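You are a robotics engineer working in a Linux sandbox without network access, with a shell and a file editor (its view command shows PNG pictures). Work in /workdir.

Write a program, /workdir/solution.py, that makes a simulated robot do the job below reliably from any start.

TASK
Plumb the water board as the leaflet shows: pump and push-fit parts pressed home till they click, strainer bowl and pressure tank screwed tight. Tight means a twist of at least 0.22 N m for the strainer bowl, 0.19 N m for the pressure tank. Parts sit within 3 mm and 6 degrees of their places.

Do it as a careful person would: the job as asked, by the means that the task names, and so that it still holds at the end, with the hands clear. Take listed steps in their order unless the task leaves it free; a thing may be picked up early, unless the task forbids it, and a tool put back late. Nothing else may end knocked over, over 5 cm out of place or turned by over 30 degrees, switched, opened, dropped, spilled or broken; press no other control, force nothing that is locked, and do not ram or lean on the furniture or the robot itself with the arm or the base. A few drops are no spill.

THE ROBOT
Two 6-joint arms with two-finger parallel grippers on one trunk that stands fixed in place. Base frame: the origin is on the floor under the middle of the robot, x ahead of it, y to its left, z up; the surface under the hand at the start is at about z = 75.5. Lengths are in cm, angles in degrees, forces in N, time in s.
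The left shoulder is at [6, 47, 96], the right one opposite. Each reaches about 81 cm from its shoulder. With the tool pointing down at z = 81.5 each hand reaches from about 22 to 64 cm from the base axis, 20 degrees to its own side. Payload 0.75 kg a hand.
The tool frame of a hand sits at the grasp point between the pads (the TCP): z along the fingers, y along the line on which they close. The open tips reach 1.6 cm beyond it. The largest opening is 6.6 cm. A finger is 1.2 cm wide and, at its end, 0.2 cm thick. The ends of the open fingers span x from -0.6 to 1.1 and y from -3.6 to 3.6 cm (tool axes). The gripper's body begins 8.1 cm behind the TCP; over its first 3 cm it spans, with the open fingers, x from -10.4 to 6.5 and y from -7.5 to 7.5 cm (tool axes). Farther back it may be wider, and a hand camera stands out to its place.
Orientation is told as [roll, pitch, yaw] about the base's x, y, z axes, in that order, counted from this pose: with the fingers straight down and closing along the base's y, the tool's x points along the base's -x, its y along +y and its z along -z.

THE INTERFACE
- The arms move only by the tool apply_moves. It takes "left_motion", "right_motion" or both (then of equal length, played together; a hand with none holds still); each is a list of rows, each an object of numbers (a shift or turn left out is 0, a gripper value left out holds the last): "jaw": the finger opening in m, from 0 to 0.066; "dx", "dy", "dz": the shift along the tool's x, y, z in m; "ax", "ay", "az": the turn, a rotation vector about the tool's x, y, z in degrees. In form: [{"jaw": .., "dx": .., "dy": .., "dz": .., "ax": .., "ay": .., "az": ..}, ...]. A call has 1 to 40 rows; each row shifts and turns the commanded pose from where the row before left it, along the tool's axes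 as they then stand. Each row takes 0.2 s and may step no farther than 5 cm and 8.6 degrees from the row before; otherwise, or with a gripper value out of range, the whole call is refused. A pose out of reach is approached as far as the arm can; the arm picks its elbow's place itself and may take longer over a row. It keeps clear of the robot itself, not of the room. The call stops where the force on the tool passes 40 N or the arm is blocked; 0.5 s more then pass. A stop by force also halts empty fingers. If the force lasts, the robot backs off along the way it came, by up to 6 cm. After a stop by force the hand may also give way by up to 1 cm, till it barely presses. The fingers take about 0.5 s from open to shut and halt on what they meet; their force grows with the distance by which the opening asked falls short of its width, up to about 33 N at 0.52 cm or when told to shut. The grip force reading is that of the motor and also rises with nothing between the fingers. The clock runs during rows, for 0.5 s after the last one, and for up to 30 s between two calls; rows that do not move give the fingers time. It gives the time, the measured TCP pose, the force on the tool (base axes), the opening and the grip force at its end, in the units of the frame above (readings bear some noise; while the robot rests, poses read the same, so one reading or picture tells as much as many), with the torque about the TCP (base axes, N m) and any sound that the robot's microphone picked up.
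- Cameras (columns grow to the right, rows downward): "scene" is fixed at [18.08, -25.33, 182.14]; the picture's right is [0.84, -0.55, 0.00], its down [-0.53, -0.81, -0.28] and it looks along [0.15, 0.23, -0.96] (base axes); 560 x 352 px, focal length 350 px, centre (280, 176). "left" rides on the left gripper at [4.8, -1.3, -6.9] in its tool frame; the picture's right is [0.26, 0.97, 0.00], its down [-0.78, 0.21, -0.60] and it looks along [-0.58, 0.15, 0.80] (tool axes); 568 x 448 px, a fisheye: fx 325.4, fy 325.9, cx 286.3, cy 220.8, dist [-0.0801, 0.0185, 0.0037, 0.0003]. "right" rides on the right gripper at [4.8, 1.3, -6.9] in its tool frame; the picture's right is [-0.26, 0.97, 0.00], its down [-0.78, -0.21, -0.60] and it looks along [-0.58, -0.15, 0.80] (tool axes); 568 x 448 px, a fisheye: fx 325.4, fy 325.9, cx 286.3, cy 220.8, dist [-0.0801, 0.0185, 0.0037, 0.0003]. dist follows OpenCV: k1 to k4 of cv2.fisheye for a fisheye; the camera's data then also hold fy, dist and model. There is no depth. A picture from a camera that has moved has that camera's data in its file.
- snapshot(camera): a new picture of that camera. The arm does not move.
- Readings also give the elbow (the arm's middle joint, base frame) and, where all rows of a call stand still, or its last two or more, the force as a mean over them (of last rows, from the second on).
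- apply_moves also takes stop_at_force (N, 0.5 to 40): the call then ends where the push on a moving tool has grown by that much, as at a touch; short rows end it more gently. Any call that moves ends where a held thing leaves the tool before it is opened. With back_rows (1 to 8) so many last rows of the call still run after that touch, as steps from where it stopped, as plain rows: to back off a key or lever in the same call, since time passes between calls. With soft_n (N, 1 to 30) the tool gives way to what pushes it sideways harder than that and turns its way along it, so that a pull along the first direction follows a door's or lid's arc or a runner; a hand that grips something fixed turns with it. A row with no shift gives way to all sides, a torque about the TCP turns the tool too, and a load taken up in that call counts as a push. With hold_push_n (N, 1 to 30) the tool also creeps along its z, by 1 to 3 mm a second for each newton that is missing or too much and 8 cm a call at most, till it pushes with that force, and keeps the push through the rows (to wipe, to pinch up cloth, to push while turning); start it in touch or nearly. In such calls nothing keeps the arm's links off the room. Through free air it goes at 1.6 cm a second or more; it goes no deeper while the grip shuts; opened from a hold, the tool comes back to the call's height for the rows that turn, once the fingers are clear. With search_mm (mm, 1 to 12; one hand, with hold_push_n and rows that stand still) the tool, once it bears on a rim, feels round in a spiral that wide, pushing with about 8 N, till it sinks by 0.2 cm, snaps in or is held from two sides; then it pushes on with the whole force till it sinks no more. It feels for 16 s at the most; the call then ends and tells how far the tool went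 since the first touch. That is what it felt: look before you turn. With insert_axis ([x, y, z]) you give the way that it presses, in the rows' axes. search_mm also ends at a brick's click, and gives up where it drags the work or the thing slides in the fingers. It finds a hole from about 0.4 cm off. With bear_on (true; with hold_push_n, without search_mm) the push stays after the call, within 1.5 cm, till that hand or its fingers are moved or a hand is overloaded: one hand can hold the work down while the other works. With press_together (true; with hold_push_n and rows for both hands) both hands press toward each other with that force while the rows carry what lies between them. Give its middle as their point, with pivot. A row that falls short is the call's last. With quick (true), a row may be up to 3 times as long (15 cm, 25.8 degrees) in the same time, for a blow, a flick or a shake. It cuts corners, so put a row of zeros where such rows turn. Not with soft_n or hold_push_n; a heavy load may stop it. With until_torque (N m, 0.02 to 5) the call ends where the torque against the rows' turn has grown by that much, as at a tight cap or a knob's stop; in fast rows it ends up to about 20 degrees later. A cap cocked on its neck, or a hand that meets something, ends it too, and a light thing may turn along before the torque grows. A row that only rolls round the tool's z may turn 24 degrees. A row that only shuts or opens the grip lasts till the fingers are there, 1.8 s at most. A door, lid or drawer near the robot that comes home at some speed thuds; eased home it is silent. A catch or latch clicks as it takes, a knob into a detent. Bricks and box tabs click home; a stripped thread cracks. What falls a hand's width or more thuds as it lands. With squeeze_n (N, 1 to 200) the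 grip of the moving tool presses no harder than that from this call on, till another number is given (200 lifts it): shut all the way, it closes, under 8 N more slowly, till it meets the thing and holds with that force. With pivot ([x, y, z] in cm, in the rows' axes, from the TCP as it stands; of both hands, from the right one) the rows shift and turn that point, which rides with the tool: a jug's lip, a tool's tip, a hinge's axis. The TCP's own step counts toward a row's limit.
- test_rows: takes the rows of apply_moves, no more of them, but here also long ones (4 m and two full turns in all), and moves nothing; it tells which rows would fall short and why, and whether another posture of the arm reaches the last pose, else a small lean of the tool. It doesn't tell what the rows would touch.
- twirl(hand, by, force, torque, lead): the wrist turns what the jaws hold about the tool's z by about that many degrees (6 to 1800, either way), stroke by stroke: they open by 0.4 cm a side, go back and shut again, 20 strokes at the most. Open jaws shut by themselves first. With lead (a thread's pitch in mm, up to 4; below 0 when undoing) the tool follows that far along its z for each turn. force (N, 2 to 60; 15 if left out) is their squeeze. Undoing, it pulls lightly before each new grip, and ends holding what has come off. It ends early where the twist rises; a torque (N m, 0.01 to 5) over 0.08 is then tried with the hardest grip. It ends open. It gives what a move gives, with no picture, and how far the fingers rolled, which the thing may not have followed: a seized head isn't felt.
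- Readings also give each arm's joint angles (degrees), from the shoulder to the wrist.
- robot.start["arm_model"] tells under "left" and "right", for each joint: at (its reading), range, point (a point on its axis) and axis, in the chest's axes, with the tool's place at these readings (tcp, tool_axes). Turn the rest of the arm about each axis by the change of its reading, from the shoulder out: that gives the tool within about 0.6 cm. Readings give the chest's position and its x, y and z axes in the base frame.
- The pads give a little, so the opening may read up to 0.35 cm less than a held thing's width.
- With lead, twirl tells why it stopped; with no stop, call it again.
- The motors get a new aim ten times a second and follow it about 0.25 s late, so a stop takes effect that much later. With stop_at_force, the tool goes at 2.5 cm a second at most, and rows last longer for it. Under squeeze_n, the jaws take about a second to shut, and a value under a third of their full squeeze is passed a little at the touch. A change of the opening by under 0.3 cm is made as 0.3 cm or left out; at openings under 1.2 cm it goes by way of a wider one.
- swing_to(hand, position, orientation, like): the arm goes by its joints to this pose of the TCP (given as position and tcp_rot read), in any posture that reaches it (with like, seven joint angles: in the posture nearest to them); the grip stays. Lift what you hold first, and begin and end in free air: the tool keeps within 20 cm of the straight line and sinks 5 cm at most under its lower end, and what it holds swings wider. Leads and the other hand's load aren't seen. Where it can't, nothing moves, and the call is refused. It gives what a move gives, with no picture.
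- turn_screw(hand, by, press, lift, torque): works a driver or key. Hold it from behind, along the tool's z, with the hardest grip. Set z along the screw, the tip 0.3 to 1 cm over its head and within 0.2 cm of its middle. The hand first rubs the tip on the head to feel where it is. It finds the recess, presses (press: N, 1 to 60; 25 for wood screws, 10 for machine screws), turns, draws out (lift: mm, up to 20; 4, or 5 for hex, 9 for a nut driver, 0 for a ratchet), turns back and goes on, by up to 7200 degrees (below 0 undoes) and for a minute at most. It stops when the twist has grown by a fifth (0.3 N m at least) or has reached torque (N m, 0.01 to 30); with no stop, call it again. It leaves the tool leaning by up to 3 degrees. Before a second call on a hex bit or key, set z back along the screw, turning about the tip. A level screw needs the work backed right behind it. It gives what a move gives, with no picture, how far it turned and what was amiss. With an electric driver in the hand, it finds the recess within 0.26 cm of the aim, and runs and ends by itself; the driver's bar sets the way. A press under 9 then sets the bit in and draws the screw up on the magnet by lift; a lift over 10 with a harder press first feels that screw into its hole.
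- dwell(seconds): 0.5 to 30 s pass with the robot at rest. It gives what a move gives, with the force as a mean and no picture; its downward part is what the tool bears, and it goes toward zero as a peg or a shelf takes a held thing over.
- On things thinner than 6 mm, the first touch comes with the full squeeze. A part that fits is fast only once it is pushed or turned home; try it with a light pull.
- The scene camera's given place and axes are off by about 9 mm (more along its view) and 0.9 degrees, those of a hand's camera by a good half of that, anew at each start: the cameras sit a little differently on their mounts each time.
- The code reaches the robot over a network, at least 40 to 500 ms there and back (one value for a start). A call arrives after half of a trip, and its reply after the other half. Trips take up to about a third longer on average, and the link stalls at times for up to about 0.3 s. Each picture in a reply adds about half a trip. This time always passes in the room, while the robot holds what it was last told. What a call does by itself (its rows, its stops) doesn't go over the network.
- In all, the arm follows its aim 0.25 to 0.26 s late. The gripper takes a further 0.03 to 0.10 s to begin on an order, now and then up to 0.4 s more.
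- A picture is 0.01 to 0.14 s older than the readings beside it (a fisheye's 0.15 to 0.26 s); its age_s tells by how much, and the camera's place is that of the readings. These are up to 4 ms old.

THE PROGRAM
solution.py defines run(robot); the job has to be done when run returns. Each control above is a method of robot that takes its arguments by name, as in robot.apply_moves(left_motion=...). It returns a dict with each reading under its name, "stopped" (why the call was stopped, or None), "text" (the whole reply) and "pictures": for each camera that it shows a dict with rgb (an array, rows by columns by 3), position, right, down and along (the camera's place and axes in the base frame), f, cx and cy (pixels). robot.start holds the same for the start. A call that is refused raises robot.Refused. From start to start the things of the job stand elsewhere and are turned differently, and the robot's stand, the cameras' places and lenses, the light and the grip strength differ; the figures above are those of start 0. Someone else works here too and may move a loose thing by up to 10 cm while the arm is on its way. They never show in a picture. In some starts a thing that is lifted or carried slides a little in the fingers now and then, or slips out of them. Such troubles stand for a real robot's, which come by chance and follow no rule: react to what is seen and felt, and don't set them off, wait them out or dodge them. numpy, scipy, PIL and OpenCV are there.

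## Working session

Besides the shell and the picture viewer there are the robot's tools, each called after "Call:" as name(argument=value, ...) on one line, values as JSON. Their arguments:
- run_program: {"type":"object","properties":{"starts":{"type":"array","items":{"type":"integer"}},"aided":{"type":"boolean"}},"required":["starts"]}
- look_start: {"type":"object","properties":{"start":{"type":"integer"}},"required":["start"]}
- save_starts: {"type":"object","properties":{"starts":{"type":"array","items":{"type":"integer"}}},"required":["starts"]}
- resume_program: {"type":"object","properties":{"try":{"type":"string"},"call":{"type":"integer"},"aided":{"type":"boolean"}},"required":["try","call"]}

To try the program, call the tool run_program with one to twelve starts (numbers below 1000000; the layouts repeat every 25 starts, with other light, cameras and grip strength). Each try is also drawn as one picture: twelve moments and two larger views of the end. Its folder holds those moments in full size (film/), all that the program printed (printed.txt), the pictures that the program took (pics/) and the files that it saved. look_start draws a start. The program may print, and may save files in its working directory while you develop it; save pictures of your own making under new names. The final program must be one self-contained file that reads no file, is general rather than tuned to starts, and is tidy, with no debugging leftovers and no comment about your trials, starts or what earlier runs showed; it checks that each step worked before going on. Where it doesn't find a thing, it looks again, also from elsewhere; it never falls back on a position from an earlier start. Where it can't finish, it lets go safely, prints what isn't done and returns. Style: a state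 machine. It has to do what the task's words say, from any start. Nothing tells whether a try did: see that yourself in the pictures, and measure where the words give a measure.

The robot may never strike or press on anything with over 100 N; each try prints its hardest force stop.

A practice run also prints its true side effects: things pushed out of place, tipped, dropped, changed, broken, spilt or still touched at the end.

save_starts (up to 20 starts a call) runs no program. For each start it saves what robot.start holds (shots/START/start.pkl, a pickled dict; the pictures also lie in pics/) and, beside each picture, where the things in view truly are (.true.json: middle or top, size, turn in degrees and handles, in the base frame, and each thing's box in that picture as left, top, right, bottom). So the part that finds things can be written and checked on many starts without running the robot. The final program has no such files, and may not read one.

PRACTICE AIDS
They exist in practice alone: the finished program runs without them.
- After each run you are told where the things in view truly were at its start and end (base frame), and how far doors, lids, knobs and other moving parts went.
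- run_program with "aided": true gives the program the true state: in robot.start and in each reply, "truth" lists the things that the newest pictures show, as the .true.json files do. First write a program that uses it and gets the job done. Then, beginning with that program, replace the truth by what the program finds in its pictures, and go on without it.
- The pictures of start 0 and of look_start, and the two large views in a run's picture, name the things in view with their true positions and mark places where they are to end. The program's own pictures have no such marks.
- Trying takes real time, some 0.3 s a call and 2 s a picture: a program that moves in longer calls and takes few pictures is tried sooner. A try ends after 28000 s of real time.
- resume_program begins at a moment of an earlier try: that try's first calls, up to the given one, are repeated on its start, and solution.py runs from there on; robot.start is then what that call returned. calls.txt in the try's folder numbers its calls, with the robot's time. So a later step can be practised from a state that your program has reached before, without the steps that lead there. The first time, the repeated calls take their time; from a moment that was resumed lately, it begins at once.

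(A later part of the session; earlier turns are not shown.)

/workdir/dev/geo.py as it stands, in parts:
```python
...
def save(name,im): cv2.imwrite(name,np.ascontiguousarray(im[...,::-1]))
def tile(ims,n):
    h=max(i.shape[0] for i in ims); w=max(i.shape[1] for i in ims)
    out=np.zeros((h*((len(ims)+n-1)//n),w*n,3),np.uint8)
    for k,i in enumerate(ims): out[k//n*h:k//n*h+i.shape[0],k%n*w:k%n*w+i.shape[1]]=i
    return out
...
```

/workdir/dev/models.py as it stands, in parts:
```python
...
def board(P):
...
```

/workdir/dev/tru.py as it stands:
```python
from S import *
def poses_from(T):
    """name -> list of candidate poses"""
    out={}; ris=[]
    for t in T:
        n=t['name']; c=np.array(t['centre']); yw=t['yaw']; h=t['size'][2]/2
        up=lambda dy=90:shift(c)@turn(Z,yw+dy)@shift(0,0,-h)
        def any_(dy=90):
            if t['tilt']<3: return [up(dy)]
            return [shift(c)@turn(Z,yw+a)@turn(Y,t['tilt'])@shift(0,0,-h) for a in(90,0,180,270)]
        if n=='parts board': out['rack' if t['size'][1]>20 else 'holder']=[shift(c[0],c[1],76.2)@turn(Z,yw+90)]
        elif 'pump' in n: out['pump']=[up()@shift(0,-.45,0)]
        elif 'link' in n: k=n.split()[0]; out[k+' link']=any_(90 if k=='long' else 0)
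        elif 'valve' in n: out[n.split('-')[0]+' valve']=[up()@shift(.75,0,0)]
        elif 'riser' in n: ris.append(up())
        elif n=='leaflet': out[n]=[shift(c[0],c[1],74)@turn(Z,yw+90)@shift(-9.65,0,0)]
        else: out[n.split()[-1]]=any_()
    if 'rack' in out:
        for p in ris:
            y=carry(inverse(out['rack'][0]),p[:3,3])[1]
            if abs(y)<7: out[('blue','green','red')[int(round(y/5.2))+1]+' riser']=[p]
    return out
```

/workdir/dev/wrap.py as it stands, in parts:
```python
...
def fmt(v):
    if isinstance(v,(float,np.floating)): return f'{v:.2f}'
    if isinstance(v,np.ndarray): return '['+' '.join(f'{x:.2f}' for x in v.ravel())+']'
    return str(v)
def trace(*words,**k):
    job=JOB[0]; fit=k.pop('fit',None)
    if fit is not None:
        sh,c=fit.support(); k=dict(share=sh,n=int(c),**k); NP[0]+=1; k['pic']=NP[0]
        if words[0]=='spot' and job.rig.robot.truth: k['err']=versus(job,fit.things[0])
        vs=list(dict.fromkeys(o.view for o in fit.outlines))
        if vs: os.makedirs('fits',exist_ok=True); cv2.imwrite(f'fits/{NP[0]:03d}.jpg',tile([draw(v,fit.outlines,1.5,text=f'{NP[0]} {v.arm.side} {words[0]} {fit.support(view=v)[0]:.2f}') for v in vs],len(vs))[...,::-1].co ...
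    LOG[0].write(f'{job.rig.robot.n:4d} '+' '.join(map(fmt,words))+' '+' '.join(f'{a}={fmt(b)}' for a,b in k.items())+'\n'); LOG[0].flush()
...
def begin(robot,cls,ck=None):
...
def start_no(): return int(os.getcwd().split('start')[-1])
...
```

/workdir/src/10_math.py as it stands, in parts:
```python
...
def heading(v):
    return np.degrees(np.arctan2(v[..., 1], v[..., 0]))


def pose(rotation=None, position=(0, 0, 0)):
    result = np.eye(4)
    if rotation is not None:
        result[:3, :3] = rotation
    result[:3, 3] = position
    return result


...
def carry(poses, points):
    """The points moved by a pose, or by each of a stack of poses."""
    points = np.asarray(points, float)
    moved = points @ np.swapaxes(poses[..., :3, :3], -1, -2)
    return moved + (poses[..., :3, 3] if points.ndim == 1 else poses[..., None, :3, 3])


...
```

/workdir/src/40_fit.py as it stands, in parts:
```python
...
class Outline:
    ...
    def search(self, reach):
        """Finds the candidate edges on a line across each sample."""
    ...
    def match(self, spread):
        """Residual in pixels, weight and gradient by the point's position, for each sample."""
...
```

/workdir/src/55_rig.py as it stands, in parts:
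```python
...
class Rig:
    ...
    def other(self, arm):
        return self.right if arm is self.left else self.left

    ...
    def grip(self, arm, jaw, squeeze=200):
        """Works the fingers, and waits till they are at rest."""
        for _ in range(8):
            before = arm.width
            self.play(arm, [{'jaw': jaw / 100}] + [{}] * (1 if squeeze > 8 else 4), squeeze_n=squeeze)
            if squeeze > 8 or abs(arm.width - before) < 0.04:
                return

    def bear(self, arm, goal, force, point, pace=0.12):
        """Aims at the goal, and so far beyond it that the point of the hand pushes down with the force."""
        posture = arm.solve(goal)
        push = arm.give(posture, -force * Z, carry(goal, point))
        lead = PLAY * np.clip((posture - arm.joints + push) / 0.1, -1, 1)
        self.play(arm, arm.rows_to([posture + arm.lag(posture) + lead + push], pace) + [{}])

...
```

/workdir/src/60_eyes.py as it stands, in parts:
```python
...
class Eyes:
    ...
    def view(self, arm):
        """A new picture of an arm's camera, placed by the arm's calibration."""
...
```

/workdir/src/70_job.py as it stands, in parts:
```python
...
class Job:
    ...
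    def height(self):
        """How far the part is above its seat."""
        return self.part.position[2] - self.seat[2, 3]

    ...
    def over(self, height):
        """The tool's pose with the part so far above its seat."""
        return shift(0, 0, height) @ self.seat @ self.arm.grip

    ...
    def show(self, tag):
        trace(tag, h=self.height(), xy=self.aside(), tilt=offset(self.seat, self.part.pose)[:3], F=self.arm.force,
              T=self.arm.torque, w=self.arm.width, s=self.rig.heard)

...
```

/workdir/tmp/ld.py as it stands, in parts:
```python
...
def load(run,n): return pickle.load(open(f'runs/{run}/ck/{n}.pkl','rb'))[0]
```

```bash
cd /workdir && sed -n '/^1018 == dip/,/^1039/p' runs/035_start22/log.txt | cut -c1-150 | grep -v settle; grep -E "^10(29|3[0-9]) " runs/035_start22/moves.txt | cut -c1-130; ls runs/035_start22/pics | tr '\n' ' ' | sed 's/[0-9]*_[a-z]*.json//g; s/[0-9]*_[a-z]*.true.json//g'; python3 - <<'E'
import json,glob
for f in sorted(glob.glob('/workdir/runs/035_start22/pics/*true.json')):
    for t in json.load(open(f))['things']:
        if 'pump' in t['name']: print(f[-22:],t['centre'],t['tilt'],t['yaw'])
E
```

```text
1018 == dip pump t=32.70 cpu=3.18 real=06:31:23
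1023 anchor share=0.60 n=116 step=[-0.01 -0.20 0.07 0.08 -0.01 -0.01] pic=7
1023 anchor share=0.55 n=159 step=[0.25 0.53 0.30 0.11 -0.14 0.15] pic=8
1023 spot share=0.50 n=125 step=[0.40 0.51 0.02 -0.05 -0.02 -0.00] pic=9 err=[0.68 -0.22 0.07] tilt 0.6/1
1029 over 1 h=1.08 xy=[0.05 0.05] tilt=[0.12 -0.13 0.17] F=[-0.50 -2.20 -1.50] T=[-0.35 0.27 0.07] w=4.82 s=
1030 touch h=0.72 xy=[0.06 0.06] tilt=[0.50 -0.48 0.10] F=[-1.40 -2.40 -0.10] T=[-0.04 -0.15 0.02] w=4.82 s=
1032 dipped h=0.55 xy=[0.19 -0.15] tilt=[-0.23 -0.46 0.38] F=[-8.50 -12.00 4.20] T=[0.17 -0.47 0.11] w=4.80 s=
1032 == dip pump t=50.00 cpu=3.83 real=06:32:10
1035 TROUBLE something is in the way of the right arm 
1035 == recover pump t=55.50 cpu=3.87 real=06:32:24
1036 == lift pump t=56.70 cpu=3.88 real=06:32:27
1037 == inspect pump t=59.20 cpu=3.90 real=06:32:34
1038 spot share=0.59 n=67 step=[1.19 2.81 1.03 -0.23 0.15 0.11] pic=10 err=[0.58 -0.03 -0.00] tilt 6.4/6
1038 way fix 2.94 lean=21.97 w=4.80
1038 == align pump t=59.20 cpu=4.06 real=06:32:37
1039 TROUBLE the right arm stopped in row 2 (right hand): the force on the tool passed its limit at 40 N (the readings are from after the stop); the c
1029 right 1 t46.0 [43.75, 0.9, 80.63] F[-0.5, -2.2, -1.5] T[-0.35, 0.27, 0.07] w4.82 g32.9 None {"right joints allow a turn about
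1030 right 3 t47.5 [43.76, 0.87, 80.27] F[-1.4, -2.4, -0.1] T[-0.04, -0.15, 0.02] w4.82 g33.2 None {"right joints allow a turn abo
1031 right 2 t48.6 [43.88, 0.7, 80.21] F[-11.3, -13.1, 1.1] T[0.1, -0.17, 0.07] w4.8 g32.4 None {"right joints allow a turn about 
1032 right 3 t50.0 [43.87, 0.71, 80.09] F[-8.5, -12.0, 4.2] T[0.17, -0.47, 0.11] w4.8 g32.2 None {"right joints allow a turn about
1033 right 12 t53.2 [43.52, 0.56, 80.35] F[10.6, 14.9, -14.7] T[-0.05, -0.08, -0.02] w4.8 g32.5 None {"right joints allow a turn a
1034 right 2 t54.3 [43.71, 0.72, 80.62] F[0.6, 0.7, -13.8] T[0.06, -0.22, 0.01] w4.8 g32.4 None {"right joints allow a turn about 
1035 right 2 t55.5 [43.36, 0.59, 80.3] F[20.0, 22.4, -11.5] T[-0.29, 0.33, 0.08] w4.8 g33.1 None {"right joints allow a turn about
1036 right 2 t56.7 [43.34, 0.59, 80.31] F[18.9, 20.4, -12.9] T[-0.12, 0.3, 0.03] w4.8 g32.5 None {"right joints allow a turn about
1037 right 9 t59.2 [42.57, -0.12, 80.6] F[12.6, 13.7, -22.1] T[0.27, -0.14, -0.1] w4.8 g33.2 None {"right joints allow a turn abou
1039 right 2 t61.0 [42.89, 0.13, 80.41] F[-9.2, -10.7, -2.7] T[0.43, -0.28, -0.14] w4.8 g32.4 stopped in row 2 (right hand): the f
 000_left.png  000_right.png  000_scene.png  003_right.png  006_right.png  016_right.png  022_right.png  023_left.png  028_right.png  029_left.png  047_right.png  064_right.png  069_right.png  070_left.png  075_right.png  076_left.png  089_right.png 
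```

```bash
cd /workdir && cat tmp/f.py; python3 - <<'E'
import sys; sys.path.insert(0,'dev')
from geo import *
ims=[cv2.imread(f) for f in ['runs/035_start22/pics/028_right.png','runs/035_start22/pics/029_left.png','runs/035_start22/pics/047_right.png']]
import glob
print(sorted(glob.glob('runs/035_start14/pics/*.png')))
ims=[i[::-1,::-1] for i in ims]
f=sorted(glob.glob('runs/035_start22/film/*'))
print(f)
cv2.imwrite('tmp/a.png',tile(ims,3))
E
```

```text
import sys,cv2,numpy as np
sys.path.insert(0,'dev'); from geo import tile
run=sys.argv[1]; sc=float(sys.argv[3]) if len(sys.argv)>3 else .6
ims=[]
for n in eval(sys.argv[2]):
    im=cv2.imread(f'runs/{run}/fits/{n:03d}.jpg')
    ims+=[cv2.resize(x,None,fx=sc,fy=sc,interpolation=cv2.INTER_AREA) for x in np.hsplit(im,im.shape[1]//852)]
cv2.imwrite('tmp/a.png',tile(ims,int(sys.argv[4]) if len(sys.argv)>4 else 3))
['runs/035_start14/pics/000_left.png', 'runs/035_start14/pics/000_right.png', 'runs/035_start14/pics/000_scene.png', 'runs/035_start14/pics/003_right.png', 'runs/035_start14/pics/006_right.png', 'runs/035_start14/pics/014_right.png', 'runs/035_start14/pics/019_right.png', 'runs/035_start14/pics/020_left.png', 'runs/035_start14/pics/024_right.png', 'runs/035_start14/pics/025_left.png', 'runs/035_start14/pics/042_right.png', 'runs/035_start14/pics/043_left.png', 'runs/035_start14/pics/059_right.png', 'runs/035_start14/pics/071_right.png', 'runs/035_start14/pics/076_right.png', 'runs/035_start14/pics/077_left.png', 'runs/035_start14/pics/082_right.png', 'runs/035_start14/pics/083_left.png']
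['runs/035_start22/film/00_0s.png', 'runs/035_start22/film/01_13s.png', 'runs/035_start22/film/02_25s.png', 'runs/035_start22/film/03_37s.png', 'runs/035_start22/film/04_49s.png', 'runs/035_start22/film/05_60s.png', 'runs/035_start22/film/06_67s.png', 'runs/035_start22/film/07_79s.png', 'runs/035_start22/film/08_91s.png', 'runs/035_start22/film/09_102s.png', 'runs/035_start22/film/10_115s.png', 'runs/035_start22/film/11_124s.png']
```

View /workdir/tmp/a.png

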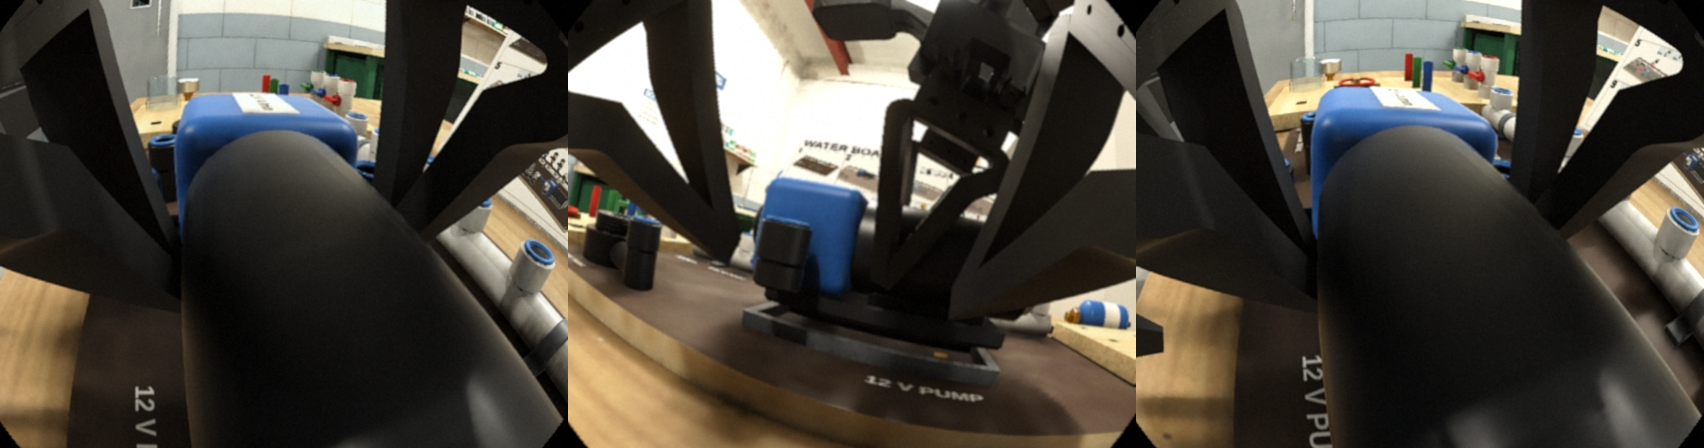

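```bash
cd /workdir && python3 - <<'E'
import re,glob
for d in sorted(glob.glob('runs/034_start*'))+sorted(glob.glob('runs/035_start1[36]')):
    out=[]
    for l in open(d+'/log.txt'):
        if '== done pump' in l or '== pick screen' in l or '== pick tank' in l: break
        m=re.match(r'\s*\d+ (.*?) h=(\S+) xy=\[(.*?)\] tilt=\[(.*?)\] F=\[(.*?)\].*s=(.*)',l)
        if m and not m[1].startswith('over'): out.append(f"{m[1]}:{m[2]}/{float(m[5].split()[2]):.0f}{'!' if 'snap' in m[6] else ''}")
        if 'TROUBLE' in l: out.append('T('+l.split('TROUBLE')[1].strip()[:45]+')')
    print(d[5:],' '.join(out)[:700])
E
```

```text
034_start12 dipped:0.23/11 in:0.23/11 F13:0.22/12 F19:-0.26/16 F24:-0.27/33 F28:-0.27/35 T(the pump did not click) T(the right arm stopped in row 22 (right hand):) dipped:0.44/10 dipped:0.45/4 dipped:0.48/-1 dipped:0.87/8 T(the right arm stopped in row 3 (right hand): ) T(the right arm stopped in row 12 (right hand):)
034_start13 dipped:0.35/13 in:0.38/11 F13:0.35/13 F19:0.34/20 F24:0.33/24 F28:0.33/29 F32:0.33/34 T(the pump did not click) T(the right arm stopped in row 24 (right hand):) T(the right arm stopped in row 24 (right hand):) T(the right arm stopped in row 23 (right hand):)
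034_start14 dipped:0.14/13 in:0.14/13 F13:0.11/15 F19:0.02/21!
034_start15 dipped:0.13/8 in:0.13/8 F13:0.06/15 F19:0.06/20 F24:0.06/21 F28:0.03/27 F32:-0.33/30!
034_start16 dipped:0.07/0 in:0.07/0 F13:0.01/12 F19:0.01/19 F24:-0.00/27 T(the pump did not click) T(the right arm stopped in row 23 (right hand):) dipped:0.24/13 in:0.24/13 F13:0.22/13 F19:0.14/15!
034_start17 dipped:0.27/12 in:0.27/12 F13:0.17/16 F19:0.18/20 F24:0.14/26 F28:-0.13/27 F32:-0.30/30!
034_start18 T(the pump is not in its place) dipped:0.14/5 in:0.14/5 F13:0.09/16 F19:-0.02/20!
034_start19 dipped:0.25/12 in:0.25/12 F13:0.25/14 F19:0.16/19!
034_start20 T(the pump is not in its place) dipped:0.15/7 in:0.15/7 F13:0.09/18 F19:-0.02/23!
034_start21 dipped:0.13/10 in:0.13/10 F13:-0.16/10 F19:-0.19/22 F24:-0.27/25!
034_start22 dipped:0.17/12 in:0.17/12 F13:0.18/16 F19:0.19/19 F24:0.15/24 F28:0.15/29 F32:0.08/35!
034_start23 dipped:0.56/12 dipped:0.60/11 dipped:0.72/8 dipped:1.20/-4 dipped:1.38/-1 dipped:0.76/2 T(the right arm stopped in row 1 (right hand): ) T(the right arm stopped in row 24 (right hand):) T(the right arm stopped in row 24 (right hand):) T(the right arm stopped in row 24 (right hand):)
035_start13 touch:0.73/-1 dipped:0.15/5 F9:0.10/14 F16:0.07/20 F22:0.01/24!
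035_start16 touch:0.68/-1 dipped:0.61/4 touch:0.87/-1 dipped:0.52/4 touch:0.92/-1 dipped:0.42/5 touch:0.90/-10 dipped:0.76/4 touch:0.87/-1 dipped:0.50/5 touch:0.74/-3 dipped:0.51/3 touch:0.82/-11 dipped:0.72/5 touch:0.81/-1 dipped:0.56/5 touch:0.85/-1 dipped:0.78/3 T(the pump does not go in) touch:0.50/2 dipped:0.22/7 F9:0.17/15 F16:0.09/14!
```

```bash
cd /workdir && sed -n 28,46p runs/035_start22/calls.txt | cut -c1-110; ls runs/035_start22/ck runs/035_start14/ck runs/035_start16/ck | tr '\n' ' '; grep -n "t54.5\|t50.0" runs/035_start14/moves.txt | cut -c1-60; grep -n " 54.5\| 50.0" runs/035_start14/calls.txt | cut -c1-100; cp dev/exp.py tmp/exp35.py
```

```text
28 45.1 s apply_moves
29 46.0 s apply_moves
30 47.5 s apply_moves
31 48.6 s apply_moves
32 50.0 s apply_moves
33 53.2 s apply_moves
34 54.3 s apply_moves
35 55.5 s apply_moves
36 56.7 s apply_moves
37 59.2 s apply_moves
38 59.5 s snapshot
39 61.0 s apply_moves
40 62.2 s apply_moves
41 66.8 s apply_moves
42 68.0 s apply_moves
43 73.7 s apply_moves
44 77.6 s apply_moves
45 78.7 s apply_moves
46 84.4 s apply_moves
runs/035_start14/ck: 1000.pkl 1010.pkl 1011.pkl 1012.pkl 1017.pkl 1030.pkl 1042.pkl 1046.pkl 1047.pkl 1048.pkl 1049.pkl 1050.pkl 1051.pkl 1052.pkl 1053.pkl 1054.pkl 1055.pkl 1056.pkl 1057.pkl 1058.pkl 1063.pkl 1075.pkl 1077.pkl 1078.pkl 1079.pkl 1080.pkl  runs/035_start16/ck: 1000.pkl 1012.pkl 1013.pkl 1014.pkl 1019.pkl 1029.pkl 1042.pkl 1055.pkl 1065.pkl 1078.pkl 1090.pkl 1099.pkl 1112.pkl 1126.pkl 1127.pkl 1128.pkl 1129.pkl 1133.pkl 1141.pkl 1147.pkl 1157.pkl 1158.pkl 1159.pkl 1166.pkl 1178.pkl 1179.pkl 1180.pkl 1184.pkl 1196.pkl 1209.pkl 1212.pkl 1254.pkl 1256.pkl 1272.pkl 1274.pkl  runs/035_start22/ck: 1000.pkl 1011.pkl 1012.pkl 1013.pkl 1018.pkl 1032.pkl 1035.pkl 1036.pkl 1037.pkl 1038.pkl 1039.pkl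 1040.pkl 1041.pkl 1042.pkl 31:1042 right 3 t54.5 [43.02, 2.2, 80.46] F[-7.4, -9.0, 4.5]
42:42 54.5 s apply_moves
```

```bash
cd /workdir && cat > dev/exp.py <<'E'
from wrap import *
import wrap as W
class J(Job): pass
def run(robot):
    s=start_no()
    job,state=begin(robot,J,{22:('035_start22',1032),14:('035_start14',1042),16:('035_start16',1042)}[s])
    rig,arm=job.rig,job.arm; other=rig.other(arm)
    def shot(tag):
        v=job.eyes.view(other); save(f'{tag}.png',v.rgb[::-1,::-1]); job.show(tag)
        trace('   ',[(t['centre'],t['foot_top_z'],t['tilt'],t['yaw']) for t in rig.robot.truth if 'pump' in t['name']])
    shot('s0')
    for f in (9,16,22):
        try: rig.bear(arm,job.over(job.height()-0.1),f,job.foot)
        except Halted as e: trace(str(e)[:80])
        shot(f's{f}')
    rig.bear(arm,arm.tool,3,job.foot); shot('relaxed')
    rig.grip(arm,6.2); shot('open')
E
```

```text
(no output)
```

Call:
resume_program(try="035_start22", call=32, aided=true)

```text
start 22: the program ran to its end; ended at 62 s after 11 calls; force stops 0; side effects: none; picture: runs/036_start22/film.png
truly, at the start (base frame, cm): sealing ring middle [43.0, 38.0, 77.2], turned -90.0 degrees; strainer screen middle [64.3, 21.9, 76.0], turned -146.0 degrees; water pump middle [35.4, -31.7, 77.2], turned 174.0 degrees; strainer bowl middle [36.0, 41.5, 78.6], turned -90.0 degrees; long link pipe middle [35.9, -17.1, 75.0], turned -28.0 degrees; short link pipe middle [64.9, -15.1, 75.0], turned 26.0 degrees; pressure tank middle [67.2, -29.8, 76.8], turned -5.0 degrees; pressure gauge middle [39.1, 54.2, 76.4], turned -74.0 degrees; blanking stop middle [62.8, 16.1, 74.9], turned -39.0 degrees; riser pipe middle [51.0, 32.3, 77.5], turned -90.0 degrees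; riser pipe middle [51.0, 42.7, 77.5], turned -90.0 degrees; riser pipe middle [51.0, 37.5, 77.5], turned -90.0 degrees; blue-handled stop valve middle [58.3, 37.5, 79.0], turned -90.0 degrees; red-handled stop valve middle [58.3, 32.3, 79.0], turned -90.0 degrees; green-handled stop valve middle [58.3, 42.7, 79.0], turned -90.0 degrees; parts board middle [47.5, 37.5, 75.9], turned -90.0 degrees
truly, at the end (base frame, cm): sealing ring middle [43.0, 38.0, 77.2], turned -90.0 degrees; strainer screen middle [64.3, 21.9, 76.0], turned -146.0 degrees; water pump middle [43.5, 1.7, 79.1], turned -90.0 degrees; strainer bowl middle [36.0, 41.5, 78.6], turned -90.0 degrees; long link pipe middle [35.9, -17.1, 75.0], turned -28.0 degrees; short link pipe middle [64.9, -15.1, 75.0], turned 26.0 degrees; pressure tank middle [67.2, -29.8, 76.8], turned -5.0 degrees; pressure gauge middle [39.1, 54.2, 76.4], turned -74.0 degrees; blanking stop middle [62.8, 16.1, 74.9], turned -39.0 degrees; riser pipe middle [51.0, 32.3, 77.5], turned -90.0 degrees; riser pipe middle [51.0, 42.7, 77.5], turned -90.0 degrees; riser pipe middle [51.0, 37.5, 77.5], turned -90.0 degrees; blue-handled stop valve middle [58.3, 37.5, 79.0], turned -90.0 degrees; red-handled stop valve middle [58.3, 32.3, 79.0], turned -90.0 degrees; green-handled stop valve middle [58.3, 42.7, 79.0], turned -90.0 degrees; parts board middle [54.5, -27.5, 75.1], turned -90.0 degrees
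```

Call:
resume_program(try="035_start14", call=42, aided=true)

```text
start 14: the program ran to its end; ended at 63 s after 11 calls; force stops 0; side effects: water pump is still touched; picture: runs/037_start14/film.png
truly, at the start (base frame, cm): sealing ring middle [41.9, 36.3, 77.2], turned -88.0 degrees; strainer screen middle [31.5, 17.8, 76.0], turned -6.0 degrees; water pump middle [35.2, -34.1, 77.2], turned 146.0 degrees; strainer bowl middle [34.7, 39.5, 78.6], turned -88.0 degrees; long link pipe middle [52.9, -30.8, 77.0], turned -83.0 degrees; short link pipe middle [68.1, 10.4, 75.0], turned 171.0 degrees; pressure tank middle [72.4, -32.9, 76.8], turned -7.0 degrees; pressure gauge middle [31.6, 26.0, 76.4], turned -55.0 degrees; blanking stop middle [71.5, 31.5, 74.9], turned -119.0 degrees; riser pipe middle [50.1, 30.9, 77.5], turned -88.0 degrees; riser pipe middle [49.7, 41.2, 77.5], turned -88.0 degrees; riser pipe middle [49.9, 36.1, 77.5], turned -88.0 degrees; blue-handled stop valve middle [57.2, 36.3, 79.0], turned -88.0 degrees; red-handled stop valve middle [57.4, 31.1, 79.0], turned -88.0 degrees; green-handled stop valve middle [57.0, 41.5, 79.0], turned -88.0 degrees; parts board middle [46.4, 35.9, 75.9], turned -88.0 degrees
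truly, at the end (base frame, cm): sealing ring middle [41.9, 36.3, 77.2], turned -88.0 degrees; strainer screen middle [31.5, 17.8, 76.0], turned -6.0 degrees; water pump middle [42.9, 1.3, 79.5], turned -91.0 degrees; strainer bowl middle [34.7, 39.5, 78.6], turned -88.0 degrees; long link pipe middle [52.9, -30.8, 77.0], turned -83.0 degrees; short link pipe middle [68.1, 10.4, 75.0], turned 171.0 degrees; pressure tank middle [72.4, -32.9, 76.8], turned -7.0 degrees; pressure gauge middle [31.6, 26.0, 76.4], turned -55.0 degrees; blanking stop middle [71.5, 31.5, 74.9], turned -119.0 degrees; riser pipe middle [50.1, 30.9, 77.5], turned -88.0 degrees; riser pipe middle [49.7, 41.2, 77.5], turned -88.0 degrees; riser pipe middle [49.9, 36.1, 77.5], turned -88.0 degrees; blue-handled stop valve middle [57.2, 36.3, 79.0], turned -88.0 degrees; red-handled stop valve middle [57.4, 31.1, 79.0], turned -88.0 degrees; green-handled stop valve middle [57.0, 41.5, 79.0], turned -88.0 degrees; parts board middle [46.4, 35.9, 75.9], turned -88.0 degrees
```

```bash
cd /workdir && for r in 036_start22 037_start14; do cut -c1-140 runs/$r/log.txt; done; python3 - <<'E'
import sys; sys.path.insert(0,'dev')
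from geo import *
ims=[cv2.resize(cv2.imread(f'runs/{r}/{k}.png')[150:400,130:490],None,fx=1.8,fy=1.8,interpolation=cv2.INTER_CUBIC) for r in ('036_start22','037_start14') for k in ('s0','open')]
cv2.imwrite('tmp/a.png',(255*(tile(ims,2)/255)**.6).astype(np.uint8))
E
```

```text
1033 s0 h=0.55 xy=[0.19 -0.15] tilt=[-0.23 -0.46 0.38] F=[-8.50 -12.00 4.20] T=[0.17 -0.47 0.11] w=4.80 s=
1033     [([43.3, 1.6, 79.3], [75.8, 82.8], 2, -89.0)] 
1035 s9 h=0.45 xy=[0.29 -0.15] tilt=[0.14 -0.28 -0.43] F=[-5.60 -8.30 8.60] T=[0.38 -0.49 -0.03] w=4.80 s=
1035     [([43.4, 1.6, 79.3], [75.5, 83.2], 5, -91.0)] 
1037 s16 h=0.15 xy=[0.21 -0.12] tilt=[0.18 -0.25 -0.37] F=[13.30 12.50 18.90] T=[-0.19 0.38 0.28] w=4.82 s=
1037     [([43.3, 1.7, 79.2], [75.3, 83.1], 8, -90.0)] 
1039 s22 h=0.16 xy=[0.23 -0.13] tilt=[0.21 -0.28 -0.39] F=[-2.30 -3.00 22.50] T=[0.45 -0.16 0.04] w=4.80 s=
1039     [([43.3, 1.7, 79.2], [75.3, 83.1], 8, -90.0)] 
1041 relaxed h=0.14 xy=[0.19 -0.09] tilt=[0.20 -0.07 -0.36] F=[4.10 4.60 4.10] T=[-0.34 0.44 0.29] w=4.80 s=
1041     [([43.3, 1.7, 79.2], [75.3, 83.1], 8, -90.0)] 
1043 open h=0.11 xy=[0.20 -0.11] tilt=[0.23 -0.02 -0.57] F=[1.40 2.70 3.70] T=[-0.05 0.08 0.01] w=6.18 s=
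1043     [([43.5, 1.7, 79.1], [74.9, 83.2], 11, -90.0)] 
1043 s0 h=0.51 xy=[-0.03 -0.06] tilt=[0.07 0.09 -0.10] F=[-7.40 -9.00 4.50] T=[0.39 -0.08 0.10] w=4.76 s=
1043     [([43.3, 1.4, 79.5], [75.3, 83.6], 7, -90.0)] 
1045 s9 h=0.50 xy=[-0.04 -0.03] tilt=[0.02 0.07 -0.11] F=[2.20 1.40 10.00] T=[-0.32 0.29 0.03] w=4.72 s=
1045     [([43.3, 1.4, 79.5], [75.3, 83.6], 7, -90.0)] 
1047 s16 h=0.45 xy=[0.01 0.00] tilt=[0.10 0.06 -0.10] F=[-0.50 -2.50 14.90] T=[0.33 -0.08 0.20] w=4.72 s=
1047     [([43.3, 1.4, 79.5], [75.2, 83.7], 8, -90.0)] 
1049 s22 h=0.41 xy=[0.02 0.01] tilt=[0.10 -0.00 -0.12] F=[5.80 7.10 21.60] T=[-0.32 0.25 0.19] w=4.72 s=
1049     [([43.4, 1.4, 79.5], [75.2, 83.8], 8, -90.0)] 
1051 relaxed h=0.43 xy=[0.04 -0.08] tilt=[0.03 0.16 -0.39] F=[-5.30 -7.70 0.70] T=[0.36 -0.09 0.04] w=4.68 s=
1051     [([43.4, 1.4, 79.5], [75.1, 83.8], 9, -91.0)] 
1053 open h=0.47 xy=[0.10 -0.11] tilt=[-0.04 0.09 -0.37] F=[-3.70 -5.60 1.90] T=[0.33 -0.14 -0.03] w=6.16 s=
1053     [([42.9, 1.3, 79.5], [75.8, 83.2], 3, -91.0)] 
```

View /workdir/tmp/a.png

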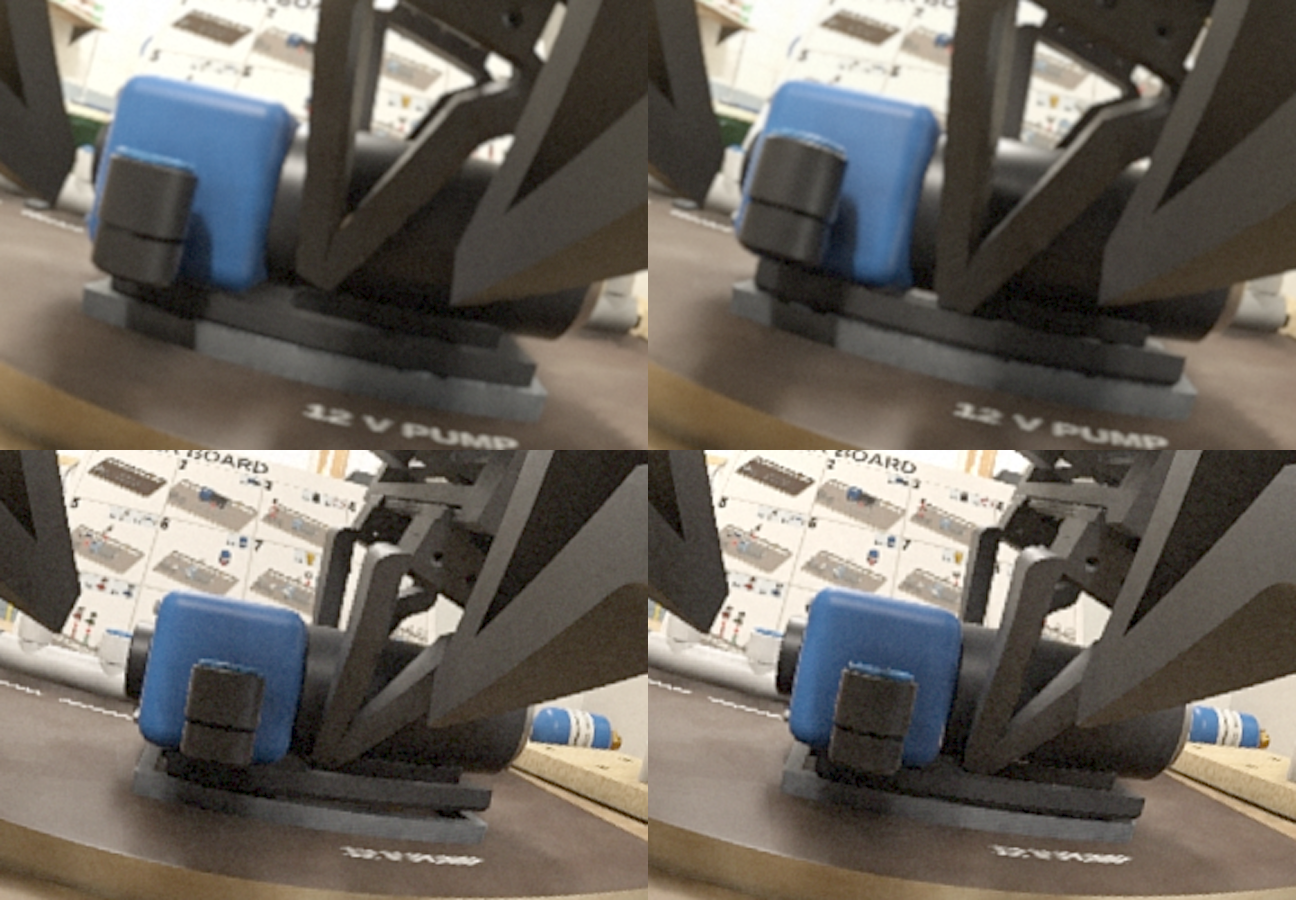

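```bash
cd /workdir && cat > tmp/pe.py <<'E'
import sys,re,glob; sys.path.insert(0,'dev')
from wrap import *
for d in sorted(sum([glob.glob(f'runs/{r}_start*') for r in sys.argv[1:]],[])):
    cks=sorted(glob.glob(d+'/ck/*.pkl'))
    if not cks: continue
    class J(Job): pass
    import __main__; 
    class U(pickle.Unpickler):
        def find_class(s,m,n): return J if n=='J' else super().find_class(m,n)
    job,_=U(open(cks[0],'rb')).load()
    p=[p for p in job.parts if p.name=='pump'][0]
    c=carry(job.board.pose@p.seat,(0,.45,3.2)); t=np.array([round((c[0]-3.5)/5)*5+3.5,round((c[1]-1.7)/5)*5+1.7,78.7]); off=c-t
    out=[]; last=None
    for l in open(d+'/log.txt'):
        if '== done pump' in l or '== pick screen' in l or '== pick tank' in l: break
        m=re.search(r' spot .*err=\[(.*?)\] tilt (\S+)',l)
        if m: last=np.array(m[1].split(),float)-off,m[2]
        m=re.match(r'\s*\d+ (touch|dipped) h=(\S+) xy=\[(.*?)\]',l)
        if m and m[1]=='dipped' and last: out.append(f"{fmt(last[0])}{last[1]} h{m[2]}"); last=None
    print(d[5:],f'yaw{heading(job.board.pose[:3,0]):.1f}',' | '.join(out))
E
python3 tmp/pe.py 034 035; cat src/60_eyes.py
```

```text
034_start12 yaw0.2 [-0.00 0.02 0.10]0.4/0 h0.23 | [-0.01 -0.00 0.07]0.8/1 h0.44 | [-0.10 0.07 0.03]4.3/5 h0.87
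034_start13 yaw-0.2 [0.11 0.03 0.07]1.1/1 h0.35
034_start14 yaw-1.0 [-0.04 0.01 0.10]0.8/0 h0.14
034_start15 yaw0.2 [-0.02 0.05 -0.01]0.8/0 h0.13
034_start16 yaw-0.1 [0.00 0.08 0.11]0.8/0 h0.07 | [0.01 0.05 0.15]0.5/1 h0.24
034_start17 yaw0.0 [-0.05 -0.10 0.05]0.8/1 h0.27
034_start18 yaw-0.4 [-0.03 0.02 0.08]0.2/0 h0.14
034_start19 yaw-0.1 [0.09 -0.00 0.14]0.2/0 h0.25
034_start20 yaw0.0 [-0.01 0.09 0.05]0.4/0 h0.15
034_start21 yaw-0.1 [-0.07 -0.01 0.09]1.0/1 h0.13
034_start22 yaw-0.1 [-0.06 -0.06 0.05]0.6/0 h0.17
034_start23 yaw0.1 [0.02 -0.06 -0.00]0.1/0 h0.56 | [-0.04 0.03 -0.03]2.2/2 h1.20
035_start12 yaw0.2 [-0.00 0.06 0.10]0.6/0 h0.23
035_start13 yaw-0.2 [0.06 0.05 0.11]0.7/0 h0.15
035_start14 yaw-1.0 [0.03 0.02 0.10]1.6/0 h0.61 | [0.02 -0.01 0.05]4.6/5 h0.51
035_start16 yaw-0.1 [0.01 0.05 0.07]0.6/0 h0.61 | [-0.08 -0.06 -0.12]1.4/1 h0.52 | [-0.03 -0.01 0.03]2.2/2 h0.42 | [0.00 -0.01 0.03]4.0/4 h0.76 | [0.00 0.02 0.00]3.8/4 h0.50 | [-0.11 -0.05 -0.01]0.6/1 h0.51 | [-0.04 0.04 -0.01]6.7/7 h0.72 | [0.04 0.02 0.04]0.9/0 h0.56 | [0.00 -0.01 0.02]0.6/0 h0.78 | [0.01 -0.03 0.00]1.4/1 h0.22
035_start22 yaw-0.1 [0.02 -0.10 0.07]0.6/1 h0.55
035_start23 yaw0.1 [-0.02 0.02 0.03]0.2/0 h0.17 | [0.02 -0.01 0.09]0.6/1 h0.12
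# ---------------------------------------------------------------- looking and calibrating

CAMERA = stiffness(0.25, 0.1)            # how well a calibrated arm knows its camera's pose


def best_pose(view, body, others, poses, blur, samples=160):
    """Scores of a stack of poses of the body, judged by the edges that it shows at its own pose."""
    outline = Outline(view, body, others, hidden_by_hand=False)
    if len(outline) < 8:
        return np.zeros(len(poses))
    outline.thin(samples)
    return np.concatenate([edge_scores(outline, view.project(carry(chunk, outline.local)), blur)
                           for chunk in np.array_split(poses, len(poses) // 500 + 1)])


def grid(*axes):
    return np.array(list(itertools.product(*axes)), float)


def steps(reach, size):
    return np.arange(-round(reach / size), round(reach / size) + 1) * size


class Eyes:
    """Takes pictures, and learns from them where the cameras and the hands truly are."""

    def __init__(self, rig):
        self.rig = rig
        self.board = Body('board', board_shape())
        self.sightings = []

    def view(self, arm):
        """A new picture of an arm's camera, placed by the arm's calibration."""
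        view = View(self.rig.robot.snapshot(camera=arm.side)['pictures'][arm.side])
        arm.joints = arm.nominal_joints(view.pose @ inverse(arm.stated_mount))
        arm.follow()
        other = self.rig.other(arm)
        view.arm, view.joints, view.width = arm, arm.joints, arm.width
        view.beside = finger_bodies(other.tool, other.width) + [Body('palm', PALM, other.tool)]
        self.place(view)
        return view

    @staticmethod
    def place(view, camera=None):
        arm = view.arm
        view.pose = arm.forward(view.joints) @ arm.mount if camera is None else camera
        view.hand = finger_bodies(view.pose @ inverse(arm.mount), view.width) + view.beside

    @staticmethod
    def fit_mount(arm, views):
        """Corrects a camera's place on its hand by the outline of the open fingers, which stay dark in all views."""
        light = np.percentile([view.rgb.mean(-1) for view in views], 75, axis=0)
        clear = np.clip((light / np.median(light) - 0.35) / 0.45, 0, 1)[..., None]
        view, fingers = copy.copy(views[0]), finger_bodies(np.eye(4), OPEN)
        view.rgb, view.blurred = clear * WOOD + (1 - clear) * BLACK, {}
        view.pose, view.hand = arm.stated_mount, []
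        shifts = translations(grid(steps(1.4, 0.14), steps(1.4, 0.14), steps(1.5, 0.3)))
        scores = sum(best_pose(view, finger, fingers, inverse(shifts) @ finger.pose, 6, 60) for finger in fingers)
        view.pose = shifts[scores.argmax()] @ arm.stated_mount
        fit = Fit([view], fingers, {view: stiffness(0.35, 0.4)}, anchors={view: arm.stated_mount})
        trace('mount', fit=fit, step=offset(arm.stated_mount, view.pose))
        if min(fit.support(finger)[0] for finger in fingers) < 0.6:
            raise Trouble(f'the {arm.side} camera did not see its fingers')
        arm.mount = view.pose

    def find_board(self, view):
        """Searches the whole working area for the board."""
        board, found = self.board, []
        board.pose = shift(48, 0, BOARD_TOP)
        places = translations(grid(48 + steps(12, 1), steps(22, 1), [BOARD_TOP]))
        tip = view.arm.forward(view.joints)[:3, 3]
        poses = np.concatenate([turn_about(tip, Z, yaw) @ places for yaw in steps(8, 4)])
        scores = best_pose(view, board, [], poses, 7)
        for _ in range(5):
            board.pose = poses[scores.argmax()]
            scores[norm(poses[:, :3, 3] - board.position) < 2.5] = 0
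            fit = Fit([view], [board], {board: stiffness(3, 1.5)}, spreads=(16, 10, 6, 3, 1.5))
            found.append((fit.support()[1] * (fit.support()[0] > 0.55), board.pose))
        count, seen = max(found, key=lambda item: item[0])
        board.pose = shift(*seen[:2, 3], BOARD_TOP) @ turn(Z, heading(seen[:3, 0]))
        if count < 100:
            board.pose = None
            return False
        self.place(view, board.pose @ inverse(seen) @ view.pose)
        return self.sight(view, 0)

    def sight(self, view, doubt):
        """Notes where the camera is by the board, to calibrate the arm by. It may be off by doubt degrees."""
        if len(Outline(view, self.board, [])) < 150:
            return False
        if doubt:
            tip = view.arm.forward(view.joints)[:3, 3]
            turns = grid(steps(doubt, 1.2), steps(doubt, 1.2), steps(1.3 * doubt, 2))
            poses = np.tile(np.eye(4), (len(turns), 1, 1))
            poses[:, :3, :3] = Rotation.from_rotvec(turns, degrees=True).as_matrix()
            poses = shift(tip) @ poses @ shift(-tip)
            scores = best_pose(view, self.board, [], poses @ self.board.pose, 5) - 2e-4 * dot(turns, turns)
            self.place(view, inverse(poses[scores.argmax()]) @ view.pose)
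        fit = Fit([view], [self.board], {view: stiffness(2, 1)}, self.rig.bodies,
                  spreads=(12, 7, 4, 2, 1.3) if doubt else (5, 2.5, 1.3))
        share, count = fit.support()
        if share < 0.55 or count < 50:
            return False
        self.note(view, fit.seen)
        return True

    def note(self, view, information):
        floor = np.linalg.inv(stiffness(0.1, 0.04))
        information = np.linalg.solve(np.eye(6) + information @ floor, information)
        self.sightings.append((view.arm, view.joints, inverse(self.board.pose) @ view.pose,
                               (information + information.T) / 2))

    def calibrate(self, move_board):
        """Finds the errors of both arms, and the board's place, that best explain all sightings."""
        arms, size = self.rig.arms, len(ERROR_SPREAD)
        spread = np.r_[ERROR_SPREAD, ERROR_SPREAD, np.full(3, 10 if move_board else 1e-4)]
        owners, joints, cameras, informations = (np.array(column) for column in zip(*self.sightings))

        def board_at(x):
            return nudged(self.board.pose, np.r_[0, 0, x[-1], x[-3:-1], 0])

        def misses(x):
            expected = np.zeros(cameras.shape)
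            for arm, error in zip(arms, x[:2 * size].reshape(2, size)):
                expected[owners == arm] = arm.forward(joints[owners == arm], error) @ arm.mount
            return offset(expected, board_at(x) @ cameras)

        x = np.r_[arms[0].error, arms[1].error, 0, 0, 0]
        for _ in range(4 if move_board else 1):
            here = misses(x)
            jacobian = np.stack([(misses(x + 1e-3 * e) - here) / 1e-3 for e in np.eye(len(x))], -1)
            weights = informations / np.sqrt(1 + np.einsum('ni,nij,nj->n', here, informations, here) / 12)[:, None, None]
            matrix = np.einsum('nia,nij,njb->ab', jacobian, weights, jacobian, optimize=True) + np.diag(spread ** -2)
            x = x - np.linalg.solve(matrix, np.einsum('nia,nij,nj->a', jacobian, weights, here) + x / spread ** 2)
        arms[0].error, arms[1].error = x[:2 * size].reshape(2, size)
        self.board.pose = board_at(x)
        return misses(np.r_[x[:-3], 0, 0, 0])

    def orient(self, views):
        """Finds the board and calibrates both arms by a first round of views."""
        for arm in self.rig.arms:
            self.fit_mount(arm, [view for view in views if view.arm is arm])
        for view in views:
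            self.place(view)
        central = sorted(views, key=lambda view: norm(view.on_level(view.centre, BOARD_TOP) - (50, 0, BOARD_TOP)))
        if not any(self.find_board(view) for view in central[:8]):
            raise Trouble('the board was not found')
        for final in (False, True):
            for view in central:
                known = sum(sighting[0] is view.arm for sighting in self.sightings)
                self.place(view)
                if self.sight(view, 0 if final else 6 if known < 3 else 2.4) and not final:
                    self.calibrate(True)
            if not final:
                self.sightings = []
        if min(sum(sighting[0] is arm for sighting in self.sightings) for arm in self.rig.arms) < 3:
            raise Trouble('a camera saw too little of the board')
        self.calibrate(True)
        for view in views:
            self.place(view)

    def anchor(self, view):
        """Places a close view by the board; tells whether enough of the board showed."""
        start = view.pose
        fit = Fit([view], [self.board], {view: stiffness(0.6, 0.3)}, self.rig.bodies, spreads=(12, 6, 3, 1.5))
        share, count = fit.support()
        trace('anchor', fit=fit, step=offset(start, view.pose))
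        if share < 0.5 or count < 25:
            self.place(view)
            return False
        self.place(view, view.pose)
        self.note(view, fit.seen)
        return True

    def spot(self, part, views, options, doubt):
        """Fits the part from the best of these optional poses on; tells the share of its edges that were found."""
        start, others = part.pose, [body for body in self.rig.bodies if body is not part]
        misses = norm(carry(options, part.shape.marks) - carry(start, part.shape.marks)).mean(1)
        scores = sum(best_pose(view, part, [*others, *view.hand], options, 4, 100) for view in views) / len(views)
        part.pose = options[(scores - 0.03 * misses).argmax()]
        fit = Fit(views, [part], {part: doubt}, others, spreads=(8, 4, 2.5, 1.5), anchors={part: start})
        share, count = fit.support()
        trace('spot', fit=fit, step=offset(start, part.pose))
        return share * count / (count + 5)

    def spot_standing(self, part, view, reach):
        """Corrects the pose of a part that is at rest within reach of where it is believed to be."""
        middle = part.middle
        yaws = steps(12 * reach, 6) if part.folds or abs(part.pose[2, 2]) < 0.95 else [0]
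        options = np.concatenate([translations(grid(steps(reach, reach / 8), steps(reach, reach / 8), [0]))
                                  @ turn_about(middle, Z, yaw) @ part.pose for yaw in yaws])
        tilt = 3 if part.leans else 0.3
        return self.spot(part, [view], options, tied(part, shift(middle), (tilt, tilt, 10), (reach, reach, 0.35)))

    def spot_held(self, arm, views, hand, reach):
        """Corrects the grip by which the arm holds its load. hand is where the tool truly is."""
        part, pads = arm.load, hand @ shift(PAD)
        part.pose = hand @ inverse(arm.grip)
        slides = translations(grid(steps(reach, reach / 5), [0], steps(reach, reach / 5)))
        options = np.concatenate([pads @ slides @ turn(Y, swung) @ inverse(pads) @ part.pose for swung in steps(20 * reach, 4)])
        hinge = frame(hand[:3, 1], part.pose[:3, :3] @ arm.handle.axis, pads[:3, 3])
        turns = (8 if arm.handle.use == SHIFT else 0.8, 10 * reach, 6 * reach)
        share = self.spot(part, views, options, tied(part, hinge, turns, (0.4 * reach, 0.4 * reach, 0.1)))
        if share > part.faint:
            arm.grip = inverse(part.pose) @ hand
        arm.follow()
        return share
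```

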